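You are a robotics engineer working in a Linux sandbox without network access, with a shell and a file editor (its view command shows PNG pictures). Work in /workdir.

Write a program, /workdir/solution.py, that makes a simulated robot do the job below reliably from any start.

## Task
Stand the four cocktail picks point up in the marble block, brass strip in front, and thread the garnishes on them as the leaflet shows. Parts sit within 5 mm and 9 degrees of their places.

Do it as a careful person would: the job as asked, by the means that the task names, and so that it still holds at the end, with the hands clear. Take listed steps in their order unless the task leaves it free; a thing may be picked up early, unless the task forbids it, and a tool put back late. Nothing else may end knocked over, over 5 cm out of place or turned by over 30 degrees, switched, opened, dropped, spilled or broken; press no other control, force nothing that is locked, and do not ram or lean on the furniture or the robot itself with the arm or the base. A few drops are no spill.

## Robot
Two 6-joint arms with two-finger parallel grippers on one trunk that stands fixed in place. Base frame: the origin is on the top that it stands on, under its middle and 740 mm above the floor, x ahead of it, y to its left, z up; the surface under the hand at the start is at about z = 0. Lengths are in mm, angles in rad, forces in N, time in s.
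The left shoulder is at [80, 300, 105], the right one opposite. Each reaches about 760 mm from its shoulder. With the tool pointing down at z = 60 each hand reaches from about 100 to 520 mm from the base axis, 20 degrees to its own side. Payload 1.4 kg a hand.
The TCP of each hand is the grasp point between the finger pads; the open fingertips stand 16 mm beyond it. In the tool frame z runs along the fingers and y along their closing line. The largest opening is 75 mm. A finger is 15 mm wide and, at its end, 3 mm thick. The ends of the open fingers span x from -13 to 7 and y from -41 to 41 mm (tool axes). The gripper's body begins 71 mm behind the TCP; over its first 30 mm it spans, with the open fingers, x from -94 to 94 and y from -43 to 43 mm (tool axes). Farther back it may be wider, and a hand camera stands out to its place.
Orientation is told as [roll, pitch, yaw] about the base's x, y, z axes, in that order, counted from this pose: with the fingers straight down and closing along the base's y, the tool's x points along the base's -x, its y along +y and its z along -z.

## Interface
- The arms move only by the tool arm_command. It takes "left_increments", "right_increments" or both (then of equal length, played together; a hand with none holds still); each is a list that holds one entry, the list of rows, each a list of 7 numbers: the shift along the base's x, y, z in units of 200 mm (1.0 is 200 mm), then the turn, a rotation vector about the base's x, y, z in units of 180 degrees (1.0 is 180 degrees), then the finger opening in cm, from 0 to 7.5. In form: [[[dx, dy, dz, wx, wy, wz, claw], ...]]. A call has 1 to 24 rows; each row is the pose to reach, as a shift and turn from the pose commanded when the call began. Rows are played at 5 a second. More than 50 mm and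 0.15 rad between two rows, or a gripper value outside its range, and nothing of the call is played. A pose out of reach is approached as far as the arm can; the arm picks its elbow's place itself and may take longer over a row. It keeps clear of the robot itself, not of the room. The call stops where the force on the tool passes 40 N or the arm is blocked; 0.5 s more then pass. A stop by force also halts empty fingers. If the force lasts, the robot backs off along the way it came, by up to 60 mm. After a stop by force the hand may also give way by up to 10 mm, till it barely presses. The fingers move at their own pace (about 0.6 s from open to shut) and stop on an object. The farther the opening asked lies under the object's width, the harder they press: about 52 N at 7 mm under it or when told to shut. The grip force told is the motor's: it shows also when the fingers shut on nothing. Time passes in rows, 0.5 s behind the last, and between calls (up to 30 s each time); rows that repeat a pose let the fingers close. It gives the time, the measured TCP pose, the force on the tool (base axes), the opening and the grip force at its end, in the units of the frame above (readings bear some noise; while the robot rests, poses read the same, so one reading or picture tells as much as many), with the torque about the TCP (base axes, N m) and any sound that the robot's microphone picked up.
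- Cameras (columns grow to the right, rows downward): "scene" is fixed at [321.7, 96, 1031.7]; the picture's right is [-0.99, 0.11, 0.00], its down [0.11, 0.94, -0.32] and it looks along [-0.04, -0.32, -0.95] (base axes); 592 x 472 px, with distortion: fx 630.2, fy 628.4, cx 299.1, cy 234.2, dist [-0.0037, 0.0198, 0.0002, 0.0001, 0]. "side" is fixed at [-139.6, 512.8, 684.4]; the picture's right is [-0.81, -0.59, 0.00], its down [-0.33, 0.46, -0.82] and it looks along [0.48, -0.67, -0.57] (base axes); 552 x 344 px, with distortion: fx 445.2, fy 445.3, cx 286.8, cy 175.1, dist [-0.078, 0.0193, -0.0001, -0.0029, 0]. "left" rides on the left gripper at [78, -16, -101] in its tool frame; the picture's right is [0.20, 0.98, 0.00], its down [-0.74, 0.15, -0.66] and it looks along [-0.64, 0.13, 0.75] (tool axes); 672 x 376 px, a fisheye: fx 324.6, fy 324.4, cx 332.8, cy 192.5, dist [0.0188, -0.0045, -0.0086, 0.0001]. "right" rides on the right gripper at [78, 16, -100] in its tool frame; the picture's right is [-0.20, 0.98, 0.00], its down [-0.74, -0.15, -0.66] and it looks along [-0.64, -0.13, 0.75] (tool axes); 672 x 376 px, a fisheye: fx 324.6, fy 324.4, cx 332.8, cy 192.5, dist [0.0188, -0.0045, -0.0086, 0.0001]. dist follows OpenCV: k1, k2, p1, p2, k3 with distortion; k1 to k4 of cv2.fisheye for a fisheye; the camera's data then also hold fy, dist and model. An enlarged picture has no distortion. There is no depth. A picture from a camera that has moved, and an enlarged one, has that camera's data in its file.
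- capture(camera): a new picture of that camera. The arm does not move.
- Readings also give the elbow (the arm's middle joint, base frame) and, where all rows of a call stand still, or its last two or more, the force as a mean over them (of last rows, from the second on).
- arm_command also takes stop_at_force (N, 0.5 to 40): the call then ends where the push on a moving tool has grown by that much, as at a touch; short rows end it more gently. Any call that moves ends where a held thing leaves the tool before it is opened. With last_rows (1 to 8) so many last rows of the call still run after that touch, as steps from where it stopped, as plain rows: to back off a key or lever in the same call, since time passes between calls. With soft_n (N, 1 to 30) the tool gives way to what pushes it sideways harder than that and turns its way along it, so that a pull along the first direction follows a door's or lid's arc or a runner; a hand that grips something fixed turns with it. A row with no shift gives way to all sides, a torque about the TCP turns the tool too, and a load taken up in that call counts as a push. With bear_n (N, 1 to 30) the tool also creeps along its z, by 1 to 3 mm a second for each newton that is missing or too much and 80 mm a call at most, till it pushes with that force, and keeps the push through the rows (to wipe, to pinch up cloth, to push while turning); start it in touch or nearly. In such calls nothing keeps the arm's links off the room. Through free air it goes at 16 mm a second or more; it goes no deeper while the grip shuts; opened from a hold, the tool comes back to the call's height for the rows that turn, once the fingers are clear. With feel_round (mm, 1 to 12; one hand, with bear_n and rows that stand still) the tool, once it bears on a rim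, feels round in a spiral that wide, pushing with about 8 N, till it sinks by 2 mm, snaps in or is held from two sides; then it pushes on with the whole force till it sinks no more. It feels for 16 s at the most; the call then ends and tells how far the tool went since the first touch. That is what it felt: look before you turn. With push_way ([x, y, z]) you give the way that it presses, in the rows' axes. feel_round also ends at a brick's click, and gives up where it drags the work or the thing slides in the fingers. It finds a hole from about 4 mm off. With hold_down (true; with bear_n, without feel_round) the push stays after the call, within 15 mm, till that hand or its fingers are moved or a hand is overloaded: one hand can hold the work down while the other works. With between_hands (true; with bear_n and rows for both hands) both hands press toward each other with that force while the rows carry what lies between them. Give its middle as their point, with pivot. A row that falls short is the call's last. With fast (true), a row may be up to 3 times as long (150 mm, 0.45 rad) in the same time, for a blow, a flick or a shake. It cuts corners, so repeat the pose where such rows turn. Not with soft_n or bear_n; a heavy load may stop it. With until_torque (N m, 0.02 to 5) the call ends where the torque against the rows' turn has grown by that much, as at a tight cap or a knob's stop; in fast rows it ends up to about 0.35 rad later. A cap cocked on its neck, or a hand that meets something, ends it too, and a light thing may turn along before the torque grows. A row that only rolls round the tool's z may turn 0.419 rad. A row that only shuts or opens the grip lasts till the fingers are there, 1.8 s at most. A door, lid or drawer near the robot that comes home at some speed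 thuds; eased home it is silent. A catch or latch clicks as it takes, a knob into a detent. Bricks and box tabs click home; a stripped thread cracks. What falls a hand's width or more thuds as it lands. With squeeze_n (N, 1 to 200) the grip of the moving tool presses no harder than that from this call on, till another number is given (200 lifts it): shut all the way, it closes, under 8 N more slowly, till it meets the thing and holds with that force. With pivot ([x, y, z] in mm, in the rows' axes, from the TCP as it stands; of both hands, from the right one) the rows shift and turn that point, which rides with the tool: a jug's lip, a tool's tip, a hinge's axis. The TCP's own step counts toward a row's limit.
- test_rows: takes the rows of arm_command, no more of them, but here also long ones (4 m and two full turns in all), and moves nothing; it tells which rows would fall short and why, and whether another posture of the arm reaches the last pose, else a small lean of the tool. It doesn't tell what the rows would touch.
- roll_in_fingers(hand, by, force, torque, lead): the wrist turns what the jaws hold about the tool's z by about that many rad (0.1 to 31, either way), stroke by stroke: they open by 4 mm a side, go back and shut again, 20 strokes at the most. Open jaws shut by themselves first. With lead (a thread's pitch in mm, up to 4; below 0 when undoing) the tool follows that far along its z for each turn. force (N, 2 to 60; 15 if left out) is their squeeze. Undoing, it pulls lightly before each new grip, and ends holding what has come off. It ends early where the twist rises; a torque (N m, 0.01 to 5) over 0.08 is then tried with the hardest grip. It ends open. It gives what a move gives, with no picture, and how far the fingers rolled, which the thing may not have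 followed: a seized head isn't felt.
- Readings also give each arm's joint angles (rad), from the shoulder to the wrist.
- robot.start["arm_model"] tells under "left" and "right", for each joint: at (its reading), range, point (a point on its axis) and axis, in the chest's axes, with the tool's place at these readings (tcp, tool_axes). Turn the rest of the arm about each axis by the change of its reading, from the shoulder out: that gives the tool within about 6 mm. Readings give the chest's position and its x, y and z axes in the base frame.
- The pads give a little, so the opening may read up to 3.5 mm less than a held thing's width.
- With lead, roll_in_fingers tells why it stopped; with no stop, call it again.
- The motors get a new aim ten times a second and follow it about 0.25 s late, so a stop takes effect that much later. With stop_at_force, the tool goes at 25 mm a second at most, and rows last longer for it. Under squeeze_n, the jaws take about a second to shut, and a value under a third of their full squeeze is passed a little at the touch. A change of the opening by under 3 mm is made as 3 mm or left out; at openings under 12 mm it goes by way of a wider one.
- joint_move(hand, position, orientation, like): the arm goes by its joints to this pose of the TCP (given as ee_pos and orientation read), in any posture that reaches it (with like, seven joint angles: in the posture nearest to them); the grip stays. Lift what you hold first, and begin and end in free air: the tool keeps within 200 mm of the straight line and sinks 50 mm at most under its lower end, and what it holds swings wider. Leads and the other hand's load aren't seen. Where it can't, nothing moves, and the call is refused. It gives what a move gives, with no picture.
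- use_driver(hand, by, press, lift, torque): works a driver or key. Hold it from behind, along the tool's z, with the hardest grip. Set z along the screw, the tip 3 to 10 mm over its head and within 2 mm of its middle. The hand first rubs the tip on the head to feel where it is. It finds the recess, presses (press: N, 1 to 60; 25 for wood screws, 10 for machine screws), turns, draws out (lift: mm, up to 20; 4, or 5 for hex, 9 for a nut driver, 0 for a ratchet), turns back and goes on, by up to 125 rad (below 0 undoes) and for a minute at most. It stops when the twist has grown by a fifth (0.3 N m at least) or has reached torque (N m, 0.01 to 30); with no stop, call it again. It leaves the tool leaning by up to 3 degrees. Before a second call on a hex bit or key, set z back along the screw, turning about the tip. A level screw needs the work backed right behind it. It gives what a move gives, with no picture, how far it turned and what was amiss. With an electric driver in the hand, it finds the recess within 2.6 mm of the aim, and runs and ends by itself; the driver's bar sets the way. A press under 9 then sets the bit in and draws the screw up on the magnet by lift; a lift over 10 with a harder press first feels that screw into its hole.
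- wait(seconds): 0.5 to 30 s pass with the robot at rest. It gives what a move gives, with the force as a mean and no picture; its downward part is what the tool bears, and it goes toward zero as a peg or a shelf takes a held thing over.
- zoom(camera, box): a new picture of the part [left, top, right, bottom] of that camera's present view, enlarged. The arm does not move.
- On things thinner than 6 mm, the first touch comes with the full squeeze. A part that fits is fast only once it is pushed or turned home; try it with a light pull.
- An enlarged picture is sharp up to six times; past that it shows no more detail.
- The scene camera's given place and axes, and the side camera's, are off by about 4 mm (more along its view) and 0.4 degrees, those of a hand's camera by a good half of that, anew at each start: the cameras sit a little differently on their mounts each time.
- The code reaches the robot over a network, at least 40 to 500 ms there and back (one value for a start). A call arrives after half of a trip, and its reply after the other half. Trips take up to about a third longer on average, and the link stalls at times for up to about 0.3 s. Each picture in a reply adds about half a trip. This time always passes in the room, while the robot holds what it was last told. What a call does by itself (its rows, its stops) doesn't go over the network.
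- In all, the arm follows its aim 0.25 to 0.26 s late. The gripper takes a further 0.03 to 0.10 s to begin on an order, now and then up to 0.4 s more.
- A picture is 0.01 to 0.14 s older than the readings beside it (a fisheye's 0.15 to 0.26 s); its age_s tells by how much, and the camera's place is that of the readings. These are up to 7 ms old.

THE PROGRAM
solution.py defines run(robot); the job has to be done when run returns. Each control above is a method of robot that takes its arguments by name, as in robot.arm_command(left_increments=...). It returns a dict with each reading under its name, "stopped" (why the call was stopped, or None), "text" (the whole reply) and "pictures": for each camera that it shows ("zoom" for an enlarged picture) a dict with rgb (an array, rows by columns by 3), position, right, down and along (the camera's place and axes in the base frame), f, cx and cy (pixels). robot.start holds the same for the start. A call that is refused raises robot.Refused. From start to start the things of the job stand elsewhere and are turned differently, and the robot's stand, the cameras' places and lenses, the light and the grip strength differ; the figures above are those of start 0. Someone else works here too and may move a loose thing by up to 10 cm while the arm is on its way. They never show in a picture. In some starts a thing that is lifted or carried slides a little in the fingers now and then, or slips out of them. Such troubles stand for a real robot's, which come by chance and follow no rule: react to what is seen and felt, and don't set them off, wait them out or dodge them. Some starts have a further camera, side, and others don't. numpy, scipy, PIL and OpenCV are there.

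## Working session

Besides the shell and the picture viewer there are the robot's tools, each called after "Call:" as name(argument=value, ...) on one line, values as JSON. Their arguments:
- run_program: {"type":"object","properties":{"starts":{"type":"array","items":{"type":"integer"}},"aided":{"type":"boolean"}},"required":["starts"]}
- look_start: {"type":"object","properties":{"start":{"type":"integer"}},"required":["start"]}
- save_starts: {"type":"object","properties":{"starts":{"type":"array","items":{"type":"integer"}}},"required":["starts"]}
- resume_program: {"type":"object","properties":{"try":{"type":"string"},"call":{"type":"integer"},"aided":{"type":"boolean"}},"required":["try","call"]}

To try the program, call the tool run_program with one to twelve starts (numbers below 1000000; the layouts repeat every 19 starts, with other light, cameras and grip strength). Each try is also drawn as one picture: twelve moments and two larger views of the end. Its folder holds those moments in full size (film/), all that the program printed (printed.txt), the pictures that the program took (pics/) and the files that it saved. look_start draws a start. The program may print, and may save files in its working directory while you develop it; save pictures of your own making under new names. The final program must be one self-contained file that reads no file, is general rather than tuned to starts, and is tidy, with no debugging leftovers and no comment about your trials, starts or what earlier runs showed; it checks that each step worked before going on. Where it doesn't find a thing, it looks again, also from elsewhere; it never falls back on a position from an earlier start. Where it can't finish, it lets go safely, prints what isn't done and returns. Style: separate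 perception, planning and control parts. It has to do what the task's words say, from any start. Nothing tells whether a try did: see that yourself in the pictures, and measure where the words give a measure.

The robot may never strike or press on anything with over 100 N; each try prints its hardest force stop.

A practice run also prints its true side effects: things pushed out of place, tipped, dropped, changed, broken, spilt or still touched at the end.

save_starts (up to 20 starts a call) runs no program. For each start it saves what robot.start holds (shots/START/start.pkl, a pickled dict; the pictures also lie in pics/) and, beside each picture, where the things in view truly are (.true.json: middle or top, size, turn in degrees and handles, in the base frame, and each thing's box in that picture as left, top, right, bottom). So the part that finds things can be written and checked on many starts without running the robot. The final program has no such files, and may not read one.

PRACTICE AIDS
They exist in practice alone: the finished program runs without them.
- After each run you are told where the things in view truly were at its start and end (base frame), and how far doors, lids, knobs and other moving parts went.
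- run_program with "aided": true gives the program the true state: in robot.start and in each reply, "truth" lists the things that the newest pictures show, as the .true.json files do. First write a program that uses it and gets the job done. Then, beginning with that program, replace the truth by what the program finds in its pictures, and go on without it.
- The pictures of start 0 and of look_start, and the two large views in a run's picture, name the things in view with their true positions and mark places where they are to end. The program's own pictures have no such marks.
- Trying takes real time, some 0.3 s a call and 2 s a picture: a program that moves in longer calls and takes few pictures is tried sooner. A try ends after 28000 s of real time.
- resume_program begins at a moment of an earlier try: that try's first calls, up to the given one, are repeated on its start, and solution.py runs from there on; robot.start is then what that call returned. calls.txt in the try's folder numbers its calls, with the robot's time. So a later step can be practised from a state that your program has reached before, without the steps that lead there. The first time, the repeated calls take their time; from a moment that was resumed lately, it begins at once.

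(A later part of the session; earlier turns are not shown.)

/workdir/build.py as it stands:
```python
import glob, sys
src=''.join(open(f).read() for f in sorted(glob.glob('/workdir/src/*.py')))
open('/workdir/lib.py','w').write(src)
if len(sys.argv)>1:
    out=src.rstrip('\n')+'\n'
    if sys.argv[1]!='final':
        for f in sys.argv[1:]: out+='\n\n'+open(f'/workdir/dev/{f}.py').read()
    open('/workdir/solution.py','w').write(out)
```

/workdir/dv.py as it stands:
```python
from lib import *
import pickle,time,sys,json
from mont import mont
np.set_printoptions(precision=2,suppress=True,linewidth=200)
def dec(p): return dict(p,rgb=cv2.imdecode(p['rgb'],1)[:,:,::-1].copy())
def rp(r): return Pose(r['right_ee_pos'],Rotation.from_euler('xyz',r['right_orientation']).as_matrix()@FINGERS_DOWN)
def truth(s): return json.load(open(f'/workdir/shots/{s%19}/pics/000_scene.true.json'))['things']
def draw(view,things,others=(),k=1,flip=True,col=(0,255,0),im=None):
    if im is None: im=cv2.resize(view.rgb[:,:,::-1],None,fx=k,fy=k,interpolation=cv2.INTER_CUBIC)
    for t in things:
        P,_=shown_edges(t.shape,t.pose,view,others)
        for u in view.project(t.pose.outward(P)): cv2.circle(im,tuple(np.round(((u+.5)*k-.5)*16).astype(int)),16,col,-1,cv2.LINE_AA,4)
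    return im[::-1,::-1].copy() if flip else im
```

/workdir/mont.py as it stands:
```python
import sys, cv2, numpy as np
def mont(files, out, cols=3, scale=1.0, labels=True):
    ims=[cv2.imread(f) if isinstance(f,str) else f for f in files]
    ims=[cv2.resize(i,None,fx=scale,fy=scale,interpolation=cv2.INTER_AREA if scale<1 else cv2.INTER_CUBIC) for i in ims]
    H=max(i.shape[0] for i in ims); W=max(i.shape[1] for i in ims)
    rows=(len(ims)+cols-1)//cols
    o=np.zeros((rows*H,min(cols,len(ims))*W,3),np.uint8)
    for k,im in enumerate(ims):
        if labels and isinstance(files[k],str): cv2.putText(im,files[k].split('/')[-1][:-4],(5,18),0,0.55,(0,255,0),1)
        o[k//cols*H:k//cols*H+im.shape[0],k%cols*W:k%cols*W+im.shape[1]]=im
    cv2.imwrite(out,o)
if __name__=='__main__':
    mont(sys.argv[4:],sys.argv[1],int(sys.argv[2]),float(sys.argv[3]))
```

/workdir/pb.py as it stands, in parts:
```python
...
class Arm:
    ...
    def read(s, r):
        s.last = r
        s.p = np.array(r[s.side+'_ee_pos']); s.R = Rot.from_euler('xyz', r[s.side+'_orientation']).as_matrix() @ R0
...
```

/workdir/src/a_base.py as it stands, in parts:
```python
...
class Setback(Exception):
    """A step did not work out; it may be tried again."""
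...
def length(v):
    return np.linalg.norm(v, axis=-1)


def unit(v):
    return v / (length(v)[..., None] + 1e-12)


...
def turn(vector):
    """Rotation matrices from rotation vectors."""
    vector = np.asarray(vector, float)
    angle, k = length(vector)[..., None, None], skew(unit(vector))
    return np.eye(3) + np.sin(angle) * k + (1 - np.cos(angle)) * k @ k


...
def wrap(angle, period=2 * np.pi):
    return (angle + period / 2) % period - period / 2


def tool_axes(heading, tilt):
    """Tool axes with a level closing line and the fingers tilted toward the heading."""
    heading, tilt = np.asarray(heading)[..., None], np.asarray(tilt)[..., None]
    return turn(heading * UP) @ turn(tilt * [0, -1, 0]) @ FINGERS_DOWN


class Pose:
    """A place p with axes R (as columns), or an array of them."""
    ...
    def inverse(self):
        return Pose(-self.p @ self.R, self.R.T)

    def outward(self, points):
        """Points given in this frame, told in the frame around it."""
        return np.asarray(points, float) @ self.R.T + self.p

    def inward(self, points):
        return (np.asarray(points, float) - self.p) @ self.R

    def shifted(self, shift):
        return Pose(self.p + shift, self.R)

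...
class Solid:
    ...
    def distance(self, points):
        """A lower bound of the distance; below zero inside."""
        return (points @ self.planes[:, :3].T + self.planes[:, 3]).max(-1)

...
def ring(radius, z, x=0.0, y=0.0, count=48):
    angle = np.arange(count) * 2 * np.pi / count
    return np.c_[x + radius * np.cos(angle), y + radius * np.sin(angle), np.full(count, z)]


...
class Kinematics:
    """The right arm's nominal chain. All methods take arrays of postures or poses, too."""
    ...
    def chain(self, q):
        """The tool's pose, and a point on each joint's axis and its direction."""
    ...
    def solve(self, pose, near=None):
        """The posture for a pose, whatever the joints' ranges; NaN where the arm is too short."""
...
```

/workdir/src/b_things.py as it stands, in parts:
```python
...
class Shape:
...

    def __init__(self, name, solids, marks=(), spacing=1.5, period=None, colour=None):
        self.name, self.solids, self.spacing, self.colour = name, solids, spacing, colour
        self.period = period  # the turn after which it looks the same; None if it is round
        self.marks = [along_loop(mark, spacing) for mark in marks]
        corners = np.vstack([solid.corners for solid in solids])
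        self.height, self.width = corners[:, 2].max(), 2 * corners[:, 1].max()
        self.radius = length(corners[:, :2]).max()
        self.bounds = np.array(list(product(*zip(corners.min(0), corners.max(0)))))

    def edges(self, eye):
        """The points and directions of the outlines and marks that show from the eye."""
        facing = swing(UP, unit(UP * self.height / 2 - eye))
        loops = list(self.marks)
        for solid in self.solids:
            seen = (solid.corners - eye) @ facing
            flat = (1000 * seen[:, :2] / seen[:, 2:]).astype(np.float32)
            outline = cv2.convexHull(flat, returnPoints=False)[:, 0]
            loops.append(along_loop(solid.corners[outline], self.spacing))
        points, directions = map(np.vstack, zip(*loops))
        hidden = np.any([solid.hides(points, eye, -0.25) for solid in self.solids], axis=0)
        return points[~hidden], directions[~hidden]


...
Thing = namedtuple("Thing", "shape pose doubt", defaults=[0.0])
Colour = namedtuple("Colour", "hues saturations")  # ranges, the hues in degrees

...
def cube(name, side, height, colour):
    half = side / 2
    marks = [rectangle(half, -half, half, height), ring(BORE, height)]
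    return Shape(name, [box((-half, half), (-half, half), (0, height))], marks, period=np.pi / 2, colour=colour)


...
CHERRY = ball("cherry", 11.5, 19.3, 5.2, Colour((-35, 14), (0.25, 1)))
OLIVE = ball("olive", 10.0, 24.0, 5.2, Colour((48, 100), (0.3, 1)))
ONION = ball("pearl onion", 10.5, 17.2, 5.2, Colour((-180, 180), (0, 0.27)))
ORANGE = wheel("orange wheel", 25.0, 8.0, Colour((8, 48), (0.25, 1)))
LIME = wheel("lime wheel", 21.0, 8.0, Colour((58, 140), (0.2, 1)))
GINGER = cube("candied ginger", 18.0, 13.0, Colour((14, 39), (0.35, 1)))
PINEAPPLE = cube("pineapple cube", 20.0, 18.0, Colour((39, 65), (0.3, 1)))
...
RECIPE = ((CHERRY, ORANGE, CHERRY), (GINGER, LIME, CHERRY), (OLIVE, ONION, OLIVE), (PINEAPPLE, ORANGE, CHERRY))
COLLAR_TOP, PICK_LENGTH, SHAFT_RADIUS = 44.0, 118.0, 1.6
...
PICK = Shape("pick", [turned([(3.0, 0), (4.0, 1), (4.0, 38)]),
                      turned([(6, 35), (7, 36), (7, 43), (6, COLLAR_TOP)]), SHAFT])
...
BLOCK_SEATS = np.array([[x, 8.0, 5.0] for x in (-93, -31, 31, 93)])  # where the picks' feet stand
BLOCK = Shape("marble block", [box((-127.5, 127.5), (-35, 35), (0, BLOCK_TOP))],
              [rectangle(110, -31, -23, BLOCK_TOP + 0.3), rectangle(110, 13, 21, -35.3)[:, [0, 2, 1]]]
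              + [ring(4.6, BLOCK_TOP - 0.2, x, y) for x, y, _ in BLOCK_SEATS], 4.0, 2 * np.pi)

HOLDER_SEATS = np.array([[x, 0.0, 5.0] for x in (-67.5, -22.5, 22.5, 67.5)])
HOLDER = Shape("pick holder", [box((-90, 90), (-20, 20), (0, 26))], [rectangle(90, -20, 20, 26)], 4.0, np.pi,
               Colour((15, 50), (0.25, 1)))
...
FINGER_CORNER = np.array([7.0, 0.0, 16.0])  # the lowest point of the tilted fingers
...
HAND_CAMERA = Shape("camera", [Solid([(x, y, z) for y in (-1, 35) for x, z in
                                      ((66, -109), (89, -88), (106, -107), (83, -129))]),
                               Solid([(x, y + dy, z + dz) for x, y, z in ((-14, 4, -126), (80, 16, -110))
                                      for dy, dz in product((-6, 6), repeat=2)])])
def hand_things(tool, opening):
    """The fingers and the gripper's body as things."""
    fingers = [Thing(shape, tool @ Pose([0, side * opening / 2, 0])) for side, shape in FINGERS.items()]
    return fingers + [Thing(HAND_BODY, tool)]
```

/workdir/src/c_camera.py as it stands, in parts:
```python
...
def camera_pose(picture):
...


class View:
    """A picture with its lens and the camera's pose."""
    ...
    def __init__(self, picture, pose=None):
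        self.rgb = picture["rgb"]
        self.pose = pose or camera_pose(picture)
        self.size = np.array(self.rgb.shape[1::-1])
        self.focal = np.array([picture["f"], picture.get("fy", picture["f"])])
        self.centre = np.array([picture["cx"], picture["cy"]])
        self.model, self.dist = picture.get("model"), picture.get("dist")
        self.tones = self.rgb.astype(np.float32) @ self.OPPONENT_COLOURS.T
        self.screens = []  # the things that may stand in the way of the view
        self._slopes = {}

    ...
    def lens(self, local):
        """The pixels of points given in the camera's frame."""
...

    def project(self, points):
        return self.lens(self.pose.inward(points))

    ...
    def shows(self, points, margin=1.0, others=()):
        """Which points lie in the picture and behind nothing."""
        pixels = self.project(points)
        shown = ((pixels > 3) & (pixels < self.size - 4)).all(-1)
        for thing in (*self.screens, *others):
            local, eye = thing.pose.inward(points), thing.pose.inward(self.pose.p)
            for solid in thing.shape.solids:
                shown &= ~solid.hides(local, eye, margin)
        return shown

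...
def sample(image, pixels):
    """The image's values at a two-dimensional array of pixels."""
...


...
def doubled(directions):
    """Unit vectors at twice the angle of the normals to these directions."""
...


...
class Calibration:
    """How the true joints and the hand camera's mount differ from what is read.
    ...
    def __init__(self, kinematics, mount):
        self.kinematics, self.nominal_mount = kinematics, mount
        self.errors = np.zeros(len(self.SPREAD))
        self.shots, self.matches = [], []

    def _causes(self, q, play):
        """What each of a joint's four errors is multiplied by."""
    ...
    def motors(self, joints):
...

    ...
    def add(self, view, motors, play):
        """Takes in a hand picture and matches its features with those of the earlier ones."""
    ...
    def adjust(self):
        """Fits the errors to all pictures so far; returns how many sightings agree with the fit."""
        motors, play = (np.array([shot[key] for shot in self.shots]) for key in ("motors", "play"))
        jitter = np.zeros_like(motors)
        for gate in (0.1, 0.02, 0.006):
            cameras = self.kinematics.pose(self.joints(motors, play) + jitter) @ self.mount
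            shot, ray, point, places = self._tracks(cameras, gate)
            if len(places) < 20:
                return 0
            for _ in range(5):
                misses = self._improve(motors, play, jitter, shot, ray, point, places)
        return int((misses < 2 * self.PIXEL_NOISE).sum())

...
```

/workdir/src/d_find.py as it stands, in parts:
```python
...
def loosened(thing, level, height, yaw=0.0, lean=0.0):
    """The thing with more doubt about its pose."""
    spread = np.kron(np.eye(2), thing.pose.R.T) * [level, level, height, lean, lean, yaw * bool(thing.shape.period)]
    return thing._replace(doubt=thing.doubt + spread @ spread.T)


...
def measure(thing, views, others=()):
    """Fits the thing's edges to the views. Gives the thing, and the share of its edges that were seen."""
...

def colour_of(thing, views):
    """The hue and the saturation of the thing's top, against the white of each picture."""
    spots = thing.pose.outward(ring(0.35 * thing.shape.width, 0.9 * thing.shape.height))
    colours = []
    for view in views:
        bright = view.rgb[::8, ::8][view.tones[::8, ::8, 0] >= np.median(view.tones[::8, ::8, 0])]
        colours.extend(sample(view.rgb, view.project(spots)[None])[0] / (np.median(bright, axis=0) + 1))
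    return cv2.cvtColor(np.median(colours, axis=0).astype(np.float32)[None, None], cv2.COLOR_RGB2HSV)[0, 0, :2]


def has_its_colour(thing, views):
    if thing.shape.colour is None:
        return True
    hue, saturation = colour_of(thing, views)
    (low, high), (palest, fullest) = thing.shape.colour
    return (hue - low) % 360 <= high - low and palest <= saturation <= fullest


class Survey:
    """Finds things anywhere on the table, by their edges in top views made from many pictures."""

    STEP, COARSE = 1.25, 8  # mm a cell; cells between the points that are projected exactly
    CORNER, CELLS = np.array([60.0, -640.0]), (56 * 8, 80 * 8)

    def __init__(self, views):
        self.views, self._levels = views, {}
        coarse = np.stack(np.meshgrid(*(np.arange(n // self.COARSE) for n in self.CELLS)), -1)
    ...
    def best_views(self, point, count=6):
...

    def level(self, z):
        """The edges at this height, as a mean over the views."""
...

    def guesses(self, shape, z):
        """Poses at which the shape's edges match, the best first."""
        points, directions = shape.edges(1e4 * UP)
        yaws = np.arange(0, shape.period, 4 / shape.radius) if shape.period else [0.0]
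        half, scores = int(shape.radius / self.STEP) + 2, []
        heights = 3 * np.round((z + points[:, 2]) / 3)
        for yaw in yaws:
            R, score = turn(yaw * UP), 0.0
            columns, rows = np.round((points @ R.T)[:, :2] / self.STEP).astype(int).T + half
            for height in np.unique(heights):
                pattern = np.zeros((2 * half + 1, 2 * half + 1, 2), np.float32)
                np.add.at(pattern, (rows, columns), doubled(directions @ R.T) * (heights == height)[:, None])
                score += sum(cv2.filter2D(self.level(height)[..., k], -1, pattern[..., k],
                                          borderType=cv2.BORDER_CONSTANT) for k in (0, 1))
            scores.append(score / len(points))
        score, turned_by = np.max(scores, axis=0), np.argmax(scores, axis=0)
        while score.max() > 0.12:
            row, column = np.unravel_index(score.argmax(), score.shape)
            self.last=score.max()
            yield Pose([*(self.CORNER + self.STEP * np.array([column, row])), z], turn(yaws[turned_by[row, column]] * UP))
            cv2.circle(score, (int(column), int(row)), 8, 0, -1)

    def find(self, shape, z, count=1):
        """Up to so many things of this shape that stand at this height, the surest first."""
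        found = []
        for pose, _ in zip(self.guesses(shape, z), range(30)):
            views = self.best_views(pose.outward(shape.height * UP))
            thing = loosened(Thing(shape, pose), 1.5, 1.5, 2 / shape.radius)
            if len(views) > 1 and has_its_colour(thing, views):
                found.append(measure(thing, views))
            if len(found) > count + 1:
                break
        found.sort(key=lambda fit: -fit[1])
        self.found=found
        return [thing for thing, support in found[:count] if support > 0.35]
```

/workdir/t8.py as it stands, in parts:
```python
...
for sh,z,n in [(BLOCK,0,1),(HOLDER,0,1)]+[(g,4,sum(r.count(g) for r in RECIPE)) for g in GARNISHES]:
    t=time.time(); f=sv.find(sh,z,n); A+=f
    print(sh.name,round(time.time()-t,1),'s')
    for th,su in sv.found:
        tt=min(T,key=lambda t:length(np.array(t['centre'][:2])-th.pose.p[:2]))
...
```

View /workdir/v/a.png

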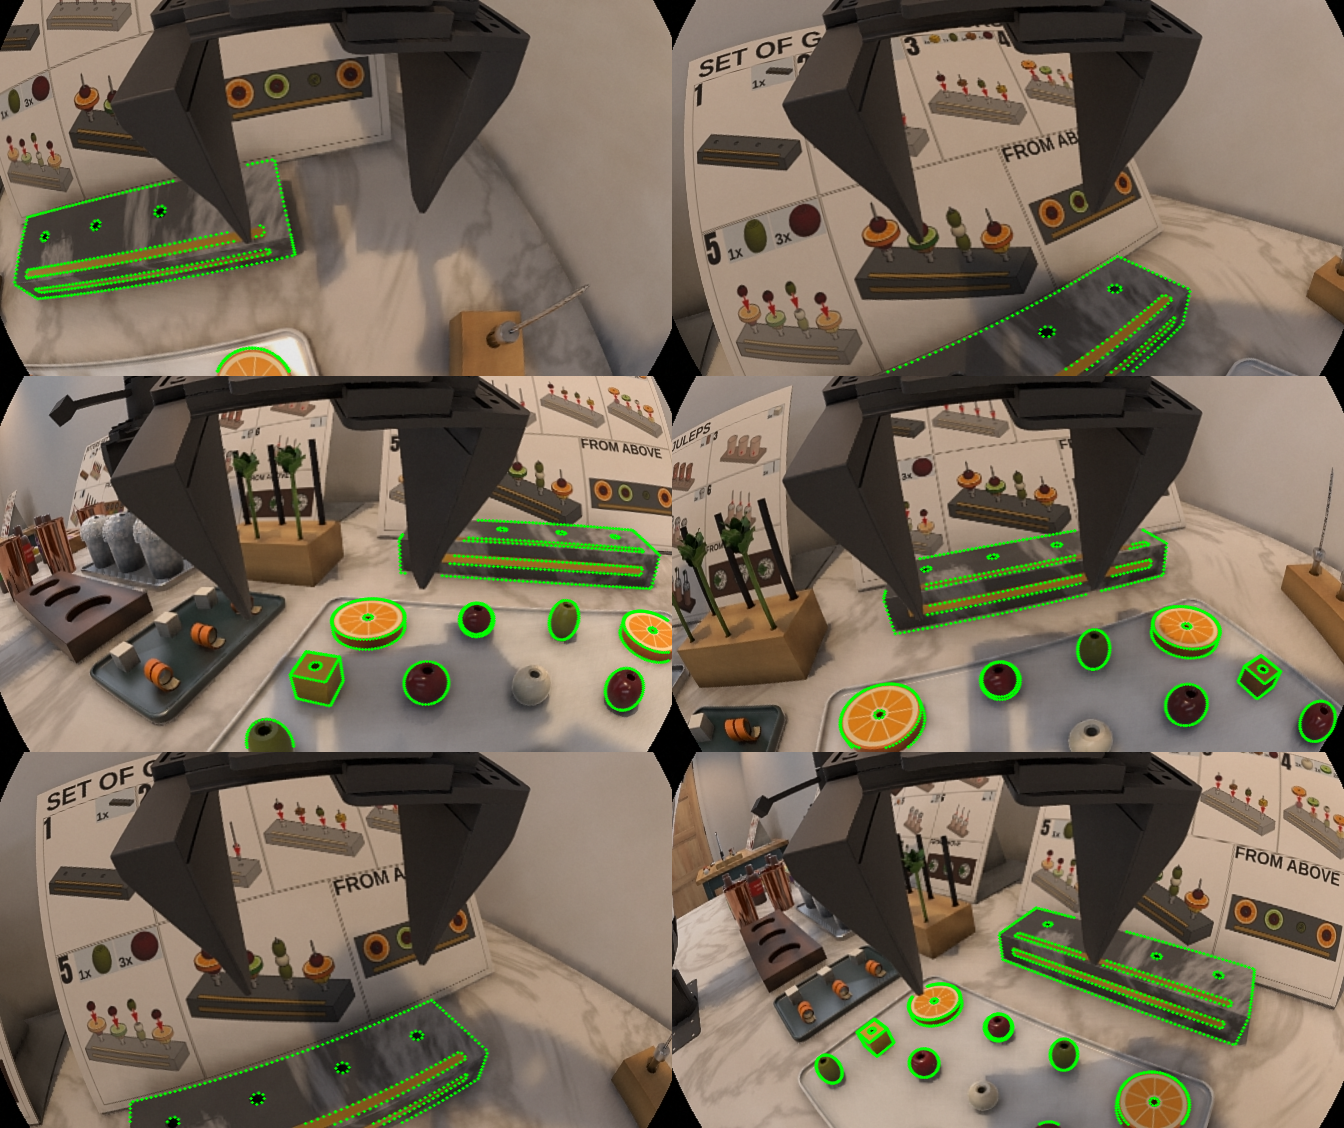

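```bash
cd /workdir && python3 - <<'E'
s=open('src/d_find.py').read()
a=s.index('def colour_of'); b=s.index('class Survey')
s=s[:a]+'''def colour_of(thing, views):
    """The thing's hue, saturation and brightness, against the white of each picture."""
    middle, colours = thing.shape.height / 2 * UP, []
    for view in views:
        rim, _ = thing.shape.edges(thing.pose.inward(view.pose.p))
        spots = thing.pose.outward(middle + (rim - middle) * np.array([0.5, 0.65, 0.8])[:, None, None])
        colours.extend(sample(view.rgb, view.project(spots)).reshape(-1, 3) / view.white)
    return cv2.cvtColor(np.median(colours, axis=0).astype(np.float32)[None, None], cv2.COLOR_RGB2HSV)[0, 0]


def has_its_colour(thing, views):
    if thing.shape.colour is None:
        return True
    hue, saturation, brightness = colour_of(thing, views)
    (low, high), (palest, fullest), darkest = thing.shape.colour
    return (hue - low) % 360 <= high - low and palest <= saturation <= fullest and brightness >= darkest


'''+s[b:]
a=s.index('    def guesses')
s=s[:a]+'''    def guesses(self, shape, z):
        """Poses at which the edges of the shape's top match, the best first."""
        points, directions = shape.edges(1e4 * UP)
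        top = points[:, 2] > shape.height - 12.5
        points, directions, heights = points[top], directions[top], 3 * np.round((z + points[top, 2]) / 3)
        yaws = np.arange(*shape.yaws, 4 / shape.radius) if shape.yaws else [0.0]
        half, scores = int(shape.radius / self.STEP) + 2, []
        for yaw in yaws:
            R, score = turn(yaw * UP), 0.0
            columns, rows = np.round((points @ R.T)[:, :2] / self.STEP).astype(int).T + half
            for height in np.unique(heights):
                pattern = np.zeros((2 * half + 1, 2 * half + 1, 2), np.float32)
                np.add.at(pattern, (rows, columns), doubled(directions @ R.T) * (heights == height)[:, None])
                score += sum(cv2.filter2D(self.level(height)[..., k], -1, pattern[..., k],
                                          borderType=cv2.BORDER_CONSTANT) for k in (0, 1))
            scores.append(score / len(points))
        score, best_yaw = np.max(scores, axis=0), np.take(yaws, np.argmax(scores, axis=0))
        while score.max() > 0.1:
            _, _, _, cell = cv2.minMaxLoc(score)
            yield Pose([*(self.CORNER + self.STEP * np.array(cell)), z], turn(best_yaw[cell[::-1]] * UP))
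            cv2.circle(score, cell, 8, 0, -1)

    def find(self, shape, z, count=1, known=()):
        """Up to so many things of this shape that stand at this height, the surest first."""
        fits = []
        for pose, _ in zip(self.guesses(shape, z), range(60)):
            taken = [*known, *(thing for thing, support in fits if support > 0.6)]
            views = self.best_views(pose.outward(shape.height * UP))
            thing = loosened(Thing(shape, pose), 1.5, 1.5, 2 / shape.radius)
            if len(views) > 1 and not overlaps(thing, taken) and has_its_colour(thing, views):
                fits.append(measure(thing, views, known))
            if len(fits) > count + 2:
                break
        found = []
        self.found=sorted(fits, key=lambda fit: -fit[1])
        for thing, support in sorted(fits, key=lambda fit: -fit[1]):
            if support > 0.4 and not overlaps(thing, found):
                found.append(thing)
        return found[:count]


'''
s=s.replace('yaw * bool(thing.shape.period)','yaw * bool(thing.shape.yaws)')
s=s.replace('''class Survey:''','''def overlaps(thing, others):
    middle = thing.pose.outward(thing.shape.height / 2 * UP)
    return any(solid.distance(other.pose.inward(middle)) < 4 for other in others for solid in other.shape.solids)


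class Survey:''')
open('src/d_find.py','w').write(s)
s=open('src/c_camera.py').read()
s=s.replace('''        self.screens = []''','''        brightness = self.tones[::8, ::8, 0]
        self.white = 1 + np.median(self.rgb[::8, ::8][brightness >= np.median(brightness)], axis=0)
        self.screens = []''')
s=s.replace('''        shown = ((pixels > 3) & (pixels < self.size - 4)).all(-1)
        for thing in (*self.screens, *others):
            local, eye = thing.pose.inward(points), thing.pose.inward(self.pose.p)
            for solid in thing.shape.solids:
                shown &= ~solid.hides(local, eye, margin)
        return shown''','''        shown = ((pixels > 3) & (pixels < self.size - 4)).all(-1) & (unit(points - self.pose.p) @ self.pose.axis > 0.52)
        for thing in (*self.screens, *others):
            shown[shown] = ~thing.shape.hides(thing.pose.inward(points[shown]), thing.pose.inward(self.pose.p), margin)
        return shown''')
open('src/c_camera.py','w').write(s)
s=open('src/b_things.py').read()
s=s.replace('spacing=1.5, period=None, colour=None','spacing=1.5, yaws=None, colour=None')
s=s.replace("self.period = period  # the turn after which it looks the same; None if it is round","self.yaws = yaws  # the range of turns in which it is looked for; None if it is round")
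s=s.replace('''        hidden = np.any([solid.hides(points, eye, -0.25) for solid in self.solids], axis=0)
        return points[~hidden], directions[~hidden]
''','''        shown = ~self.hides(points, eye, -0.25)
        return points[shown], directions[shown]

    def hides(self, points, eye, margin):
        hidden = self.bounds.hides(points, eye, margin)
        hidden[hidden] = np.any([solid.hides(points[hidden], eye, margin) for solid in self.solids], axis=0)
        return hidden
''')
s=s.replace("self.bounds = np.array(list(product(*zip(corners.min(0), corners.max(0)))))","self.bounds = box(*zip(corners.min(0), corners.max(0)))")
s=s.replace('period=np.pi / 2,','yaws=(-45 * DEG, 45 * DEG),').replace('4.0, 2 * np.pi)','4.0, (-135 * DEG, -45 * DEG))').replace('4.0, np.pi,','4.0, (0, np.pi),')
s=s.replace('Colour = namedtuple("Colour", "hues saturations")  # ranges, the hues in degrees','Colour = namedtuple("Colour", "hues saturations darkest", defaults=[0.0])  # ranges, the hues in degrees')
s=s.replace('Colour((-180, 180), (0, 0.27))','Colour((-180, 180), (0, 0.27), 0.45)')
open('src/b_things.py','w').write(s)
E
sed -i 's/f=sv.find(sh,z,n)/f=sv.find(sh,z,n,A)/' t8.py; sed -i 's/for th,su in sv.found:/for th,su in sv.found[:n+1]:/' t8.py
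python3 build.py && python3 t8.py 007_start0 | grep -A3 -E 'onion|block [0-9]'; python3 t8.py 007_start14
```

```text
3429AttributeError: 'Solid' object has no attribute 'conjugate'

The above exception was the direct cause of the following exception:

Traceback (most recent call last):
  File "/workdir/t8.py", line 22, in <module>
    t=time.time(); f=sv.find(sh,z,n,A); A+=f
                     ~~~~~~~^^^^^^^^^^
  File "/workdir/lib.py", line 720, in find
    fits.append(measure(thing, views, known))
                ~~~~~~~^^^^^^^^^^^^^^^^^^^^^
  File "/workdir/lib.py", line 618, in measure
    for change in likely_changes(thing, views, others, freedom, 1 if len(views) > 2 else 3):
                  ~~~~~~~~~~~~~~^^^^^^^^^^^^^^^^^^^^^^^^^^^^^^^^^^^^^^^^^^^^^^^^^^^^^^^^^^^
  File "/workdir/lib.py", line 581, in likely_changes
    felt = length(freedom[:3].T) + length(freedom[3:].T) * length(thing.shape.bounds).max()
                                                           ~~~~~~^^^^^^^^^^^^^^^^^^^^
  File "/workdir/lib.py", line 35, in length
    return np.linalg.norm(v, axis=-1)
           ~~~~~~~~~~~~~~^^^^^^^^^^^^
TypeError: loop of ufunc does not support argument 0 of type Solid which has no callable conjugate method
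AttributeError: 'Solid' object has no attribute 'conjugate'

The above exception was the direct cause of the following exception:

Traceback (most recent call last):
  File "/workdir/t8.py", line 22, in <module>
    t=time.time(); f=sv.find(sh,z,n,A); A+=f
                     ~~~~~~~^^^^^^^^^^
  File "/workdir/lib.py", line 720, in find
    fits.append(measure(thing, views, known))
                ~~~~~~~^^^^^^^^^^^^^^^^^^^^^
  File "/workdir/lib.py", line 618, in measure
    for change in likely_changes(thing, views, others, freedom, 1 if len(views) > 2 else 3):
                  ~~~~~~~~~~~~~~^^^^^^^^^^^^^^^^^^^^^^^^^^^^^^^^^^^^^^^^^^^^^^^^^^^^^^^^^^^
  File "/workdir/lib.py", line 581, in likely_changes
    felt = length(freedom[:3].T) + length(freedom[3:].T) * length(thing.shape.bounds).max()
                                                           ~~~~~~^^^^^^^^^^^^^^^^^^^^
  File "/workdir/lib.py", line 35, in length
    return np.linalg.norm(v, axis=-1)
           ~~~~~~~~~~~~~~^^^^^^^^^^^^
TypeError: loop of ufunc does not support argument 0 of type Solid which has no callable conjugate method
```

```bash
cd /workdir && sed -i 's/length(thing.shape.bounds).max()/length(thing.shape.bounds.corners).max()/' src/d_find.py && python3 build.py && python3 t8.py 007_start0 | grep -A2 -E 'onion [0-9]|block [0-9]'; python3 t8.py 007_start14
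```

```text
marble block 2.5 s
    0.67 [ 461.5 -146.7   -2.8] -91 marble pick block [-8.5  1.3] [60.91  0.17  0.46]
    0.23 [ 401.4 -146.    -0.5] -92 green olive [54.4  8. ] [26.06  0.09  0.81]
--
pearl onion 0.7 s
    0.54 [ 280.1 -123.3    3.2] 0 pearl onion [-8.9  2.7] [65.76  0.06  0.72]
    0.25 [195.3  -1.4   1.7] 0 green olive [-26.7  14.6] [206.04   0.06   0.99]
3429
marble block 2.1 s
    0.41 [ 463.2 -106.2   -1.9] -90 marble pick block [-3.8 -4.2] [55.51  0.22  0.54]
    0.37 [463.  -92.   -1.6] -90 marble pick block [-4. 10.] [53.06  0.24  0.52]
pick holder 2.3 s
    0.24 [ 414.5 -118.    -1.7] 91 marble pick block [-52.5 -16. ] [38.65  0.41  0.66]
    0.22 [ 414.8 -130.9   -2.1] 90 green olive [44.8 23.1] [41.69  0.41  0.63]
orange wheel 1.1 s
    0.63 [351.7 -24.8   2.2] 0 orange wheel [-2.3 -2.8] [40.13  0.54  1.09]
    0.58 [ 369.  -228.8    0.9] 0 orange wheel [-2.  -1.8] [39.18  0.69  1.05]
    0.31 [ 368.8 -235.1    2.9] 0 orange wheel [-2.2 -8.1] [38.74  0.64  1.03]
lime wheel 0.5 s
    0.71 [ 246.6 -135.8    2.9] 0 lime wheel [-1.4 -1.8] [77.2   0.47  1.03]
cherry 1.1 s
    0.64 [363.2 -96.2   0.8] 0 green olive [-6.8 57.8] [358.9    0.48   0.4 ]
    0.61 [300.2 -76.3   1.5] 0 red cherry [-0.8 -1.3] [358.64   0.51   0.42]
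    0.61 [ 309.  -185.7    1. ] 0 red cherry [-1.  -1.7] [357.76   0.42   0.38]
olive 0.6 s
    0.68 [ 368.3 -155.9    0.9] 0 green olive [-1.7 -1.9] [65.94  0.47  0.42]
    0.54 [237.6 -24.6   2.7] 0 green olive [-0.4 -1.6] [61.71  0.47  0.42]
    0.32 [ 237.8 -138.1    2.1] 0 lime wheel [-10.2  -4.1] [75.66  0.48  1.02]
pineapple cube 0.9 s
    0.65 [287.1 -20.7   1.9] 4 pineapple cube [-0.9 -2.7] [47.35  0.68  0.87]
candied ginger 1.0 s
    0.71 [ 305.5 -242.8    1.3] 5 candied ginger [-1.5 -0.8] [30.2   0.62  0.68]
    0.24 [325.   76.4   3.9] 8 pineapple cube [37.  94.4] [29.4   0.52  0.62]
pearl onion 0.5 s
    0.56 [ 309.5 -130.8    1.1] 0 pearl onion [-0.5 -1.8] [49.62  0.09  0.77]
    0.17 [331.4  49.    5.3] 0 orange wheel [-22.6  71. ] [188.13   0.08   0.47]
```

```bash
cd /workdir && cat > t9.py <<'E'
from dv import *
for run in ('007_start0','007_start6','007_start14'):
    D=pickle.load(open(f'runs/{run}/ctl.pkl','rb'))
    D=[d for d in D if d[0][:4]!='dith']
    qt,qc,qb,qa=[np.array([d[k] for d in D])*1e3 for k in (1,2,3,4)]
    print(run)
    for j in (0,1,2,3):
        pre=(qc-qb)[:,j]; mv=(qa-qb)[:,j]
        ed=[-40,-16,-12,-9,-7,-5,-3,0,3,5,7,9,12,16,40]
        print(j,' '.join(f'{pre[m].mean():.0f}:{mv[m].mean():.1f}~{mv[m].std():.1f}' for a,b in zip(ed,ed[1:]) if (m:=(pre>a)&(pre<=b)).sum()>2))
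    if run.endswith('0'):
        for j in (0,1,2):
            print('joint',j,' | '.join(f'{d[0][0]}{d[0][-1]} t{(d[1]-D[0][1])[j]*1e3:.1f} c{(d[2]-D[0][1])[j]*1e3:.1f} r{(d[4]-D[0][1])[j]*1e3:.1f}' for d in D[:18]))
L=pickle.load(open(f'runs/007_start0/log.pkl','rb'));print(L[3][2]['text']); K=Kinematics(L[0][2]); print(K.pivots,K.axes,K.low,K.high,K.home)
E
python3 t9.py
```

```text
007_start0
0 -20:-16.6~1.7 -11:-6.0~0.8 -8:-4.4~1.3 -6:-2.5~1.3 -4:-2.2~2.6 -2:-0.0~1.0 1:0.3~2.1 4:1.1~1.4 6:0.8~1.1 8:4.3~1.6 10:5.9~0.8 14:8.4~1.7 17:12.2~0.5
1 -23:-6.4~4.5 -14:-1.1~1.5 -11:-0.7~0.9 -6:0.7~0.2 -2:-0.5~0.5 1:-0.5~1.8 6:0.9~0.5 7:0.5~0.9 11:0.8~1.7 13:1.3~1.7 22:8.9~7.0
2 -27:-10.8~8.7 -13:-3.7~3.4 -10:-1.6~2.0 -8:-3.0~2.5 -4:0.1~1.1 -1:1.7~1.1 2:1.2~2.2 4:1.2~2.1 7:3.3~4.1 8:1.3~0.1 10:3.9~3.8 14:6.4~3.7 23:14.1~7.1
3 -26:-22.4~8.8 -13:-6.8~3.9 -11:-4.7~4.4 -7:-5.0~3.8 -6:-4.0~2.5 -4:-2.3~2.6 -1:-1.2~2.1 1:-0.5~2.1 4:1.3~1.6 6:1.8~2.4 8:1.4~2.9 10:3.7~2.2 14:6.9~4.2 18:8.5~4.5
joint 0 p0 t0.0 c0.0 r-5.0 | p1 t0.0 c4.0 r-2.2 | p2 t0.0 c5.7 r-0.0 | p3 t0.0 c5.7 r2.4 | h0 t-15.4 c-21.4 r-15.2 | h1 t-15.4 c-15.9 r-15.1 | h2 t-15.4 c-16.2 r-14.0 | h3 t-15.4 c-19.4 r-15.7 | sw t-1.4 c-7.4 r-2.4 | p0 t-14.4 c-14.4 r-8.7 | p1 t-14.4 c-18.9 r-14.0 | p2 t-14.4 c-19.3 r-16.7 | p3 t-14.4 c-17.4 r-17.1 | h0 t-9.9 c-3.9 r-10.5 | h1 t-9.9 c-7.9 r-10.0 | h2 t-9.9 c-9.4 r-14.4 | h3 t-9.9 c-3.9 r-10.3 | sw t-12.4 c-18.4 r-14.0
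joint 1 p0 t0.0 c0.0 r-10.9 | p1 t0.0 c8.7 r-1.1 | p2 t0.0 c9.6 r1.6 | p3 t0.0 c8.3 r3.1 | h0 t4.4 c10.2 r2.4 | h1 t4.4 c13.4 r4.4 | h2 t4.4 c4.6 r3.6 | h3 t4.4 c7.9 r4.4 | sw t-7.3 c1.7 r-14.0 | p0 t-12.9 c-12.9 r-11.5 | p1 t-12.9 c-14.0 r-12.2 | p2 t-12.9 c-14.5 r-12.9 | p3 t-12.9 c-14.5 r-12.9 | h0 t-17.5 c-26.5 r-11.8 | h1 t-17.5 c-26.5 r-13.2 | h2 t-17.5 c-26.5 r-13.7 | h3 t-17.5 c-26.5 r-14.0 | sw t-16.1 c-25.1 r-5.3
joint 2 p0 t0.0 c0.0 r7.0 | p1 t0.0 c-5.6 r5.7 | p2 t0.0 c-10.2 r-2.7 | p3 t0.0 c-8.0 r-6.3 | h0 t-14.6 c-20.6 r-8.0 | h1 t-14.6 c-20.6 r-10.6 | h2 t-14.6 c-20.6 r-11.6 | h3 t-14.6 c-20.6 r-13.5 | sw t4.8 c6.5 r6.7 | p0 t9.2 c9.2 r5.0 | p1 t9.2 c12.5 r6.4 | p2 t9.2 c14.7 r7.7 | p3 t9.2 c15.9 r8.9 | h0 t4.2 c-1.8 r4.8 | h1 t4.2 c2.4 r5.5 | h2 t4.2 c0.3 r7.0 | h3 t4.2 c-1.8 r4.9 | sw t-4.6 c1.4 r-9.9
007_start6
0 -22:-14.5~0.3 -13:-8.1~1.4 -10:-4.3~1.9 -8:-3.9~2.1 -6:-2.5~2.0 -4:-1.5~2.1 -1:-0.7~1.8 1:1.1~1.3 4:1.0~0.6 6:2.3~1.7 8:4.0~2.2 10:6.5~1.4 13:8.1~3.0 17:12.1~3.0
1 -22:-6.9~5.1 -14:-1.3~1.5 -11:-0.7~0.9 -8:0.5~0.5 -6:0.0~0.7 -4:0.3~1.1 1:-0.2~0.8 11:3.1~2.4 13:3.8~2.8 24:9.9~7.4
2 -25:-10.4~8.0 -13:-4.4~3.6 -10:-2.0~2.1 -8:-1.3~2.4 -7:0.2~1.0 -4:-0.1~1.5 -2:0.2~1.2 1:1.4~1.2 4:0.3~1.6 7:2.0~2.5 13:6.1~5.2 27:15.7~7.7
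3 -22:-11.9~7.8 -15:-6.3~3.5 -10:-4.0~3.0 -8:-0.7~2.4 -6:-2.8~3.3 -4:-0.5~0.8 -2:-0.4~1.7 2:0.5~1.5 4:2.1~3.1 6:1.9~1.8 8:1.3~1.7 10:2.3~1.7 14:5.2~3.6 21:14.0~3.6
007_start14
0 -14:-8.0~2.5 -10:-4.9~0.8 -8:-3.6~1.7 -6:-2.0~1.8 -4:-1.4~1.6 -1:-0.6~1.3 1:0.4~1.5 4:1.9~1.1 8:5.4~1.3 10:6.2~0.7 14:9.3~1.5 19:14.4~3.2
1 -24:-7.8~6.2 -14:-0.4~1.5 -11:0.1~1.4 -8:0.0~1.3 -7:-1.5~1.4 -4:0.0~0.9 -2:0.6~1.0 1:-0.2~0.8 11:0.9~1.5 14:2.1~1.6 22:7.7~5.8
2 -23:-10.0~6.0 -14:-3.4~3.8 -10:-1.0~2.3 -8:-1.2~2.7 -6:0.3~1.6 -4:0.9~2.4 -2:-2.0~2.0 1:1.3~1.0 4:2.8~4.4 6:3.5~2.7 8:0.3~3.8 14:11.3~2.8 31:25.6~9.5
3 -26:-18.2~10.2 -13:-8.5~5.9 -11:-4.9~5.2 -9:0.1~2.1 -6:-3.3~3.9 -5:0.6~0.9 -1:-0.6~1.8 2:-0.6~1.9 4:3.0~3.9 6:1.2~1.8 8:1.6~3.1 10:4.4~3.4 14:6.5~4.0 23:6.0~5.5
clock: 5.2
left_ee_pos: [392.9, 295.2, 114.1]
left_orientation: [-0.005, 0.033, 0.004]
left_force: [0.4, -0.5, -0.1]
left_moment: [0.0, 0.0, 0.0]
left_opening: 75.1
left_grasp_force: 0.1
left_joint angles: [0.009, 0.442, 0.0, 1.333, 1.4, 1.564, 0.014]
left_elbow: [193.1, 299.0, 344.0]
right_ee_pos: [467.0, -119.0, 151.2]
right_orientation: [0.006, -0.573, 0.26]
right_force: [-5.5, -2.8, -3.3]
right_moment: [0.04, 0.03, 0.06]
right_opening: 75.1
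right_grasp_force: 0.1
right_joint angles: [0.436, 0.316, 0.0, 1.412, 0.85, 1.66, 0.148]
right_elbow: [151.8, -256.9, 356.0]
right joints allow a turn about the tool's z of: [1.92, -2.269]
chest position: [0.1, 0.1, 105.1]
chest axes: [[1.0, 0.0, 0.0], [0.0, 1.0, 0.0], [0.0, 0.0, 1.0]]
[[  60.1 -299.9   64.2]
 [  80.1 -299.7  105.1]
 [ 197.1 -298.7  341.8]
 [ 448.8 -296.4  358.3]
 [ 486.1 -296.1  283.1]
 [ 445.5 -296.1  249. ]] [[ 0.    0.    1.  ]
 [-0.01  1.    0.  ]
 [-0.01  1.    0.  ]
 [-0.01  1.    0.  ]
 [-1.   -0.01  0.03]
 [-0.03  0.01 -1.  ]] [-2.58 -1.54  0.03 -1.54  0.03 -2.06] [3.02 2.06 3.05 1.54 3.11 2.06] [ 0.01  0.46  1.29  1.43  1.56 -0.01]
```

```bash
cd /workdir && python3 - <<'E'
s=open('src/b_things.py').read()
s=s.replace('''        self.bounds = box(*zip(corners.min(0), corners.max(0)))
''','''        self.bounds = box(*zip(corners.min(0), corners.max(0)))
        self.skin = np.vstack([self.edges(eye)[0] for eye in ring(1000, 500, count=5)])[::3]
''')
open('src/b_things.py','w').write(s)
s=open('src/c_camera.py').read()
s=s.replace('''        self.shots, self.matches = [], []
''','''        self.shots, self.matches = [], []
        self.landmarks = np.zeros((0, 3))  # the places of the features that fit well
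''')
s=s.replace('''        return int((misses < 2 * self.PIXEL_NOISE).sum())''','''        agrees = misses < 2 * self.PIXEL_NOISE
        self.landmarks = places[np.bincount(point, agrees) > 3]
        return int(agrees.sum())''')
open('src/c_camera.py','w').write(s)
E
cat > src/e_eye.py <<'E'
class Eye:
    """The right hand's camera."""

    def __init__(self, robot, arm):
        self.robot, self.arm, self.calibration = robot, arm, arm.calibration
        self.lens = View(robot.start["pictures"]["right"])

    def look(self, points=None):
        """A picture from where the hand stands, enlarged on the points if any are given."""
        if points is None:
            picture = self.robot.capture(camera="right")["pictures"]["right"]
        else:
            picture = self.robot.zoom(camera="right", box=self._box(points))["pictures"]["zoom"]
        self.arm.note(camera_pose(picture) @ self.calibration.nominal_mount.inverse())
        view = View(picture)
        view.motors, view.play, view.opening = self.arm.motors, self.arm.play, self.arm.opening
        self.locate(view)
        return view

    def locate(self, view):
        """Sets the view's pose by the present calibration."""
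        view.tool = self.calibration.kinematics.pose(self.calibration.joints(view.motors, view.play))
        view.pose, view.screens = view.tool @ self.calibration.mount, hand_things(view.tool, view.opening)

    def _box(self, points):
        self.lens.pose = self.arm.tool @ self.calibration.mount
        pixels = self.lens.project(points).clip(0, self.lens.size)
        half = np.clip(np.ptp(pixels, axis=0).max() / 2 + 20, 56, self.lens.size.min() // 2 - 1)
        middle = np.clip((pixels.min(0) + pixels.max(0)) / 2, half, self.lens.size - half)
        return [int(round(edge)) for edge in (*(middle - half), *(middle + half))]


E
cat > src/f_plan.py <<'E'
# ======================================================================================
# Planning
# ======================================================================================

CLEAR_HEIGHT = 145.0  # whatever the hand carries passes over the picks' points at this height


def survey_poses(kinematics):
    """Poses above everything from which the hand camera sees the work area from all sides."""
    stations = [(0, 320, 0, 15), (0, 300, -50, 5), (0, 220, -80, 0), (0, 200, -20, -15), (0, 230, 50, -10),
                (5, 320, 80, 15), (25, 330, 40, 20), (25, 300, -20, 5), (25, 300, -85, 25), (25, 200, -70, 10),
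                (25, 190, 0, -15), (45, 190, 40, -10), (50, 200, -40, 0), (48, 290, -90, 15), (40, 340, -30, 25),
                (20, 350, 0, 30)]  # the arm's bearing, its reach, the heading from that bearing, the tilt
    return [Pose([*(kinematics.pivots[0] + reach * turn(bearing * DEG * UP)[:, 0])[:2], CLEAR_HEIGHT + 30],
                 tool_axes((bearing + heading) * DEG, tilt * DEG)) for bearing, reach, heading, tilt in stations]


def grip_pose(thing, axes):
    """Where the tool, with these axes, grips an upright thing: a pick by its shaft, a garnish low down."""
    ahead = np.cross(axes[..., 1], UP)
    corner = thing.pose.p - 3 * ahead + (COLLAR_TOP + 4 if thing.shape is PICK else 2.2) * UP
    return Pose(corner - axes @ FINGER_CORNER, axes)


def grip_width(shape):
    return 2 * SHAFT_RADIUS if shape is PICK else shape.width


def free_opening(shape):
    return max(grip_width(shape) + 14, 22)


class Planner:
    """Chooses tool poses that the arm reaches and that keep it clear of everything else."""

    def __init__(self, calibration):
        self.calibration, self.kinematics = calibration, calibration.kinematics
        self.base = self.kinematics.pivots[0]

    def slack(self, pose):
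        return self.kinematics.slack(self.calibration.motors(self.kinematics.solve(pose)))

    def raised(self, pose, z):
        """The pose at another height, leaning away from the base if the wrist needs that."""
        outward = unit(np.cross(pose.p - self.base, UP))
        for lean in np.arange(0, 40, 2) * DEG:
            higher = Pose([*pose.p[:2], z], turn(lean * outward) @ pose.R)
            if self.slack(higher) > 0.04:
                return higher
        raise Setback("no pose in reach above the place")

    def obstacles(self, things):
        """Points on the things, on the arm's own base and on whatever else stands on the table."""
        others = self.calibration.landmarks[self.calibration.landmarks[:, 2] > 45]
        crowded = (length(others[:, None] - others) < 25).sum(1) > 4
        stand = [ring(55, z, *self.base[:2], count=24) for z in range(10, 150, 15)]
        return np.vstack([thing.pose.outward(thing.shape.skin) for thing in things] + stand + [others[crowded]])

    def clearance(self, pose, opening, obstacles, right_limit):
        """The least room round the hand; the room to the right of the things is taken to be a wall."""
        near = obstacles[length(obstacles - pose.outward([0, 0, -70])) < 170]
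        _, joints, _ = self.kinematics.chain(self.kinematics.solve(pose))
        room = [joints[2:, 1].min() - 50 - right_limit]
        for part in (*hand_things(pose, opening), Thing(HAND_CAMERA, pose)):
            for solid in part.shape.solids:
                room.append(part.pose.outward(solid.corners)[:, 1].min() - right_limit)
                room.append(solid.distance(part.pose.inward(near)).min(initial=100))
        return min(room)

    def grips(self, thing, rise, others):
        """For each tilt, the best tool axes on the thing and their merit; they serve up to the rise above it."""
        headings = thing.pose.yaw + np.arange(4) * np.pi / 2 if thing.shape.yaws else np.arange(-180, 180, 7.5) * DEG
        obstacles = self.obstacles(others)
        right_limit = min([self.base[1] - 100] + [other.pose.outward(other.shape.skin)[:, 1].min() - 45
                                                  for other in others])
        best = {}
        for tilt in range(20, 44, 3):
            poses = grip_pose(thing, tool_axes(headings, tilt * DEG))
            slacks = np.minimum(self.slack(poses), self.slack(poses.shifted(rise * UP)))
            aside = np.abs(wrap(headings - np.arctan2(*(thing.pose.p - self.base)[1::-1])))
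            for index in np.flatnonzero(slacks > 0.04):
                pose = Pose(poses.p[index], poses.R[index])
                room = min(self.clearance(pose.shifted(z * UP), free_opening(thing.shape), obstacles, right_limit)
                           for z in (0, rise))
                merit = -60 / np.clip(room, 0.1, 25) + 10 * min(slacks[index], 0.15) - aside[index] - abs(tilt - 28) / 10
                if room > 2 and merit > best.get(tilt, (-np.inf,))[0]:
                    best[tilt] = merit, pose.R, room, slacks[index]
        return best

    def transfer(self, thing, goal, rise, others):
        """Tool axes for taking the thing and for setting it at the goal, both with the same tilt."""
        taking, setting = self.grips(thing, 60, others), self.grips(Thing(thing.shape, goal), rise, others)
        tilts = [tilt for tilt in taking if tilt in setting]
        if not tilts:
            raise Setback(f"no way to grip the {thing.shape.name}")
        tilt = max(tilts, key=lambda tilt: taking[tilt][0] + setting[tilt][0])
        self.last = tilt, taking[tilt], setting[tilt]
        return taking[tilt][1], setting[tilt][1]


E
python3 build.py; cat > t10.py <<'E'
from dv import *
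names={'red cherry':CHERRY,'green olive':OLIVE,'pearl onion':ONION,'orange wheel':ORANGE,'lime wheel':LIME,'candied ginger':GINGER,'pineapple cube':PINEAPPLE,'steel cocktail pick':PICK,'marble pick block':BLOCK}
for s in eval(sys.argv[1]):
    st=pickle.load(open(f'shots/{s}/start.pkl','rb')); K=Kinematics(st); C=Calibration(K,rp(st).inverse()@camera_pose(st['pictures']['right'])); P=Planner(C)
    if s==0: print([round(float(P.slack(p)),2) for p in survey_poses(K)], [round(P.clearance(p,75,P.obstacles([]),-400)) for p in survey_poses(K)])
    T=[Thing(names[t['name']],Pose([*t['centre'][:2],t['foot_top_z'][0]],turn(t['yaw']*DEG*UP))) for t in st['truth']] if 'truth' in st else [Thing(names[t['name']],Pose([*t['centre'][:2],t['foot_top_z'][0]],turn(t['yaw']*DEG*UP))) for t in truth(s) if t['name'] in names]
    B=[t for t in T if t.shape is BLOCK][0]; pk=sorted([t for t in T if t.shape is PICK],key=lambda t:t.pose.p[0]); d=pk[-1].pose.p-pk[0].pose.p
    T.append(Thing(HOLDER,Pose([*((pk[0].pose.p+pk[-1].pose.p)/2)[:2],0],turn(np.arctan2(d[1],d[0])*UP))))
    free=list(T); out=[]; t0=time.time(); top=[5+COLLAR_TOP]*4
    for seat,sh in [(i,PICK) for i in range(4)]+[(i,RECIPE[i][l]) for l in range(3) for i in range(4)]:
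        c=sorted([t for t in free if t.shape is sh],key=lambda t:-t.pose.p[0])
        if not c: continue
        th=c[0]; free=[t for t in free if t is not th]; T=[t for t in T if t is not th]
        g=B.pose@Pose(BLOCK_SEATS[seat] if sh is PICK else [*BLOCK_SEATS[seat][:2],top[seat]])
        if sh is not PICK: top[seat]+=sh.height
        try:
            P.transfer(th,g,(85 if sh is PICK else 135-g.p[2]),T); tl,a,b=P.last
            out.append(f'{sh.name[:3]} t{tl} h{Pose(0,a[1]).yaw/DEG:.0f}/{Pose(0,b[1]).yaw/DEG:.0f} r{a[2]:.0f}/{b[2]:.0f}')
        except Setback as e: out.append(f'{sh.name[:3]} FAIL{th.pose.p}')
        T.append(Thing(sh,g))
    print(s,round(time.time()-t0),' | '.join(out),flush=True)
E
python3 t10.py '[0,1,15,18]'
```

```text
[0.26, 0.05, 0.01, -0.16, -0.08, 0.02, 0.27, 0.07, -0.01, 0.04, -0.17, -0.09, 0.01, -0.01, 0.4, 0.59] [37, -8, -4, 3, 34, -2, 70, 80, 77, 34, 69, 59, 42, 82, 76, 56]
0 44 pic t29 h-105/30 r10/16 | pic t20 h-22/22 r15/17 | pic t20 h-37/15 r13/18 | pic t26 h-45/7 r19/17 | che t29 h52/15 r25/12 | can t29 h2/-1 r26/9 | oli t29 h7/15 r25/10 | pin t29 h2/-1 r25/10 | ora t29 h15/67 r27/21 | lim t29 h45/75 r26/17 | pea t29 h67/15 r27/9 | ora t29 h45/45 r47/18 | che t29 h45/30 r45/3 | che t29 h-7/82 r26/2 | oli t29 h60/15 r100/8
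1 42 pic t20 h-22/45 r13/18 | pic t20 h-7/37 r14/18 | pic t20 h-7/30 r14/17 | pic t23 h-15/22 r21/17 | che t29 h112/22 r24/12 | can t38 h94/7 r19/9 | oli t29 h60/30 r28/10 | pin t29 h4/7 r26/10 | ora t26 h67/67 r26/21 | lim t29 h-0/82 r30/17 | pea t26 h75/22 r25/9 | ora t29 h60/52 r37/18 | che t29 h60/37 r45/3 | che t41 h112/75 r14/3 | oli t29 h75/22 r74/8
15 41 pic t20 h7/22 r14/17 | pic t20 h7/15 r13/18 | pic t29 h-97/-0 r13/16 | pic t29 h-90/-7 r17/16 | che t29 h7/15 r22/12 | can t29 h-93/0 r18/9 | oli t29 h-0/7 r25/10 | pin t29 h-3/0 r26/10 | ora t29 h30/67 r36/21 | lim t29 h-7/75 r26/17 | pea t29 h52/15 r25/9 | ora t29 h-7/45 r27/18 | che t29 h-22/30 r31/3 | che t29 h30/-45 r26/3 | oli t29 h45/15 r28/8
18 41 pic t20 h-7/30 r14/18 | pic t29 h-90/22 r11/16 | pic t29 h-82/22 r10/16 | pic t23 h-7/7 r11/17 | che t29 h67/7 r27/12 | can t26 h86/-8 r18/9 | oli t29 h52/15 r28/10 | pin t29 h-4/-8 r25/10 | ora t29 h45/60 r28/21 | lim t29 h135/67 r26/17 | pea t29 h82/7 r26/9 | ora t29 h-0/37 r25/18 | che t29 h90/22 r28/3 | che t29 h82/75 r19/2 | oli t29 h67/7 r46/8
```

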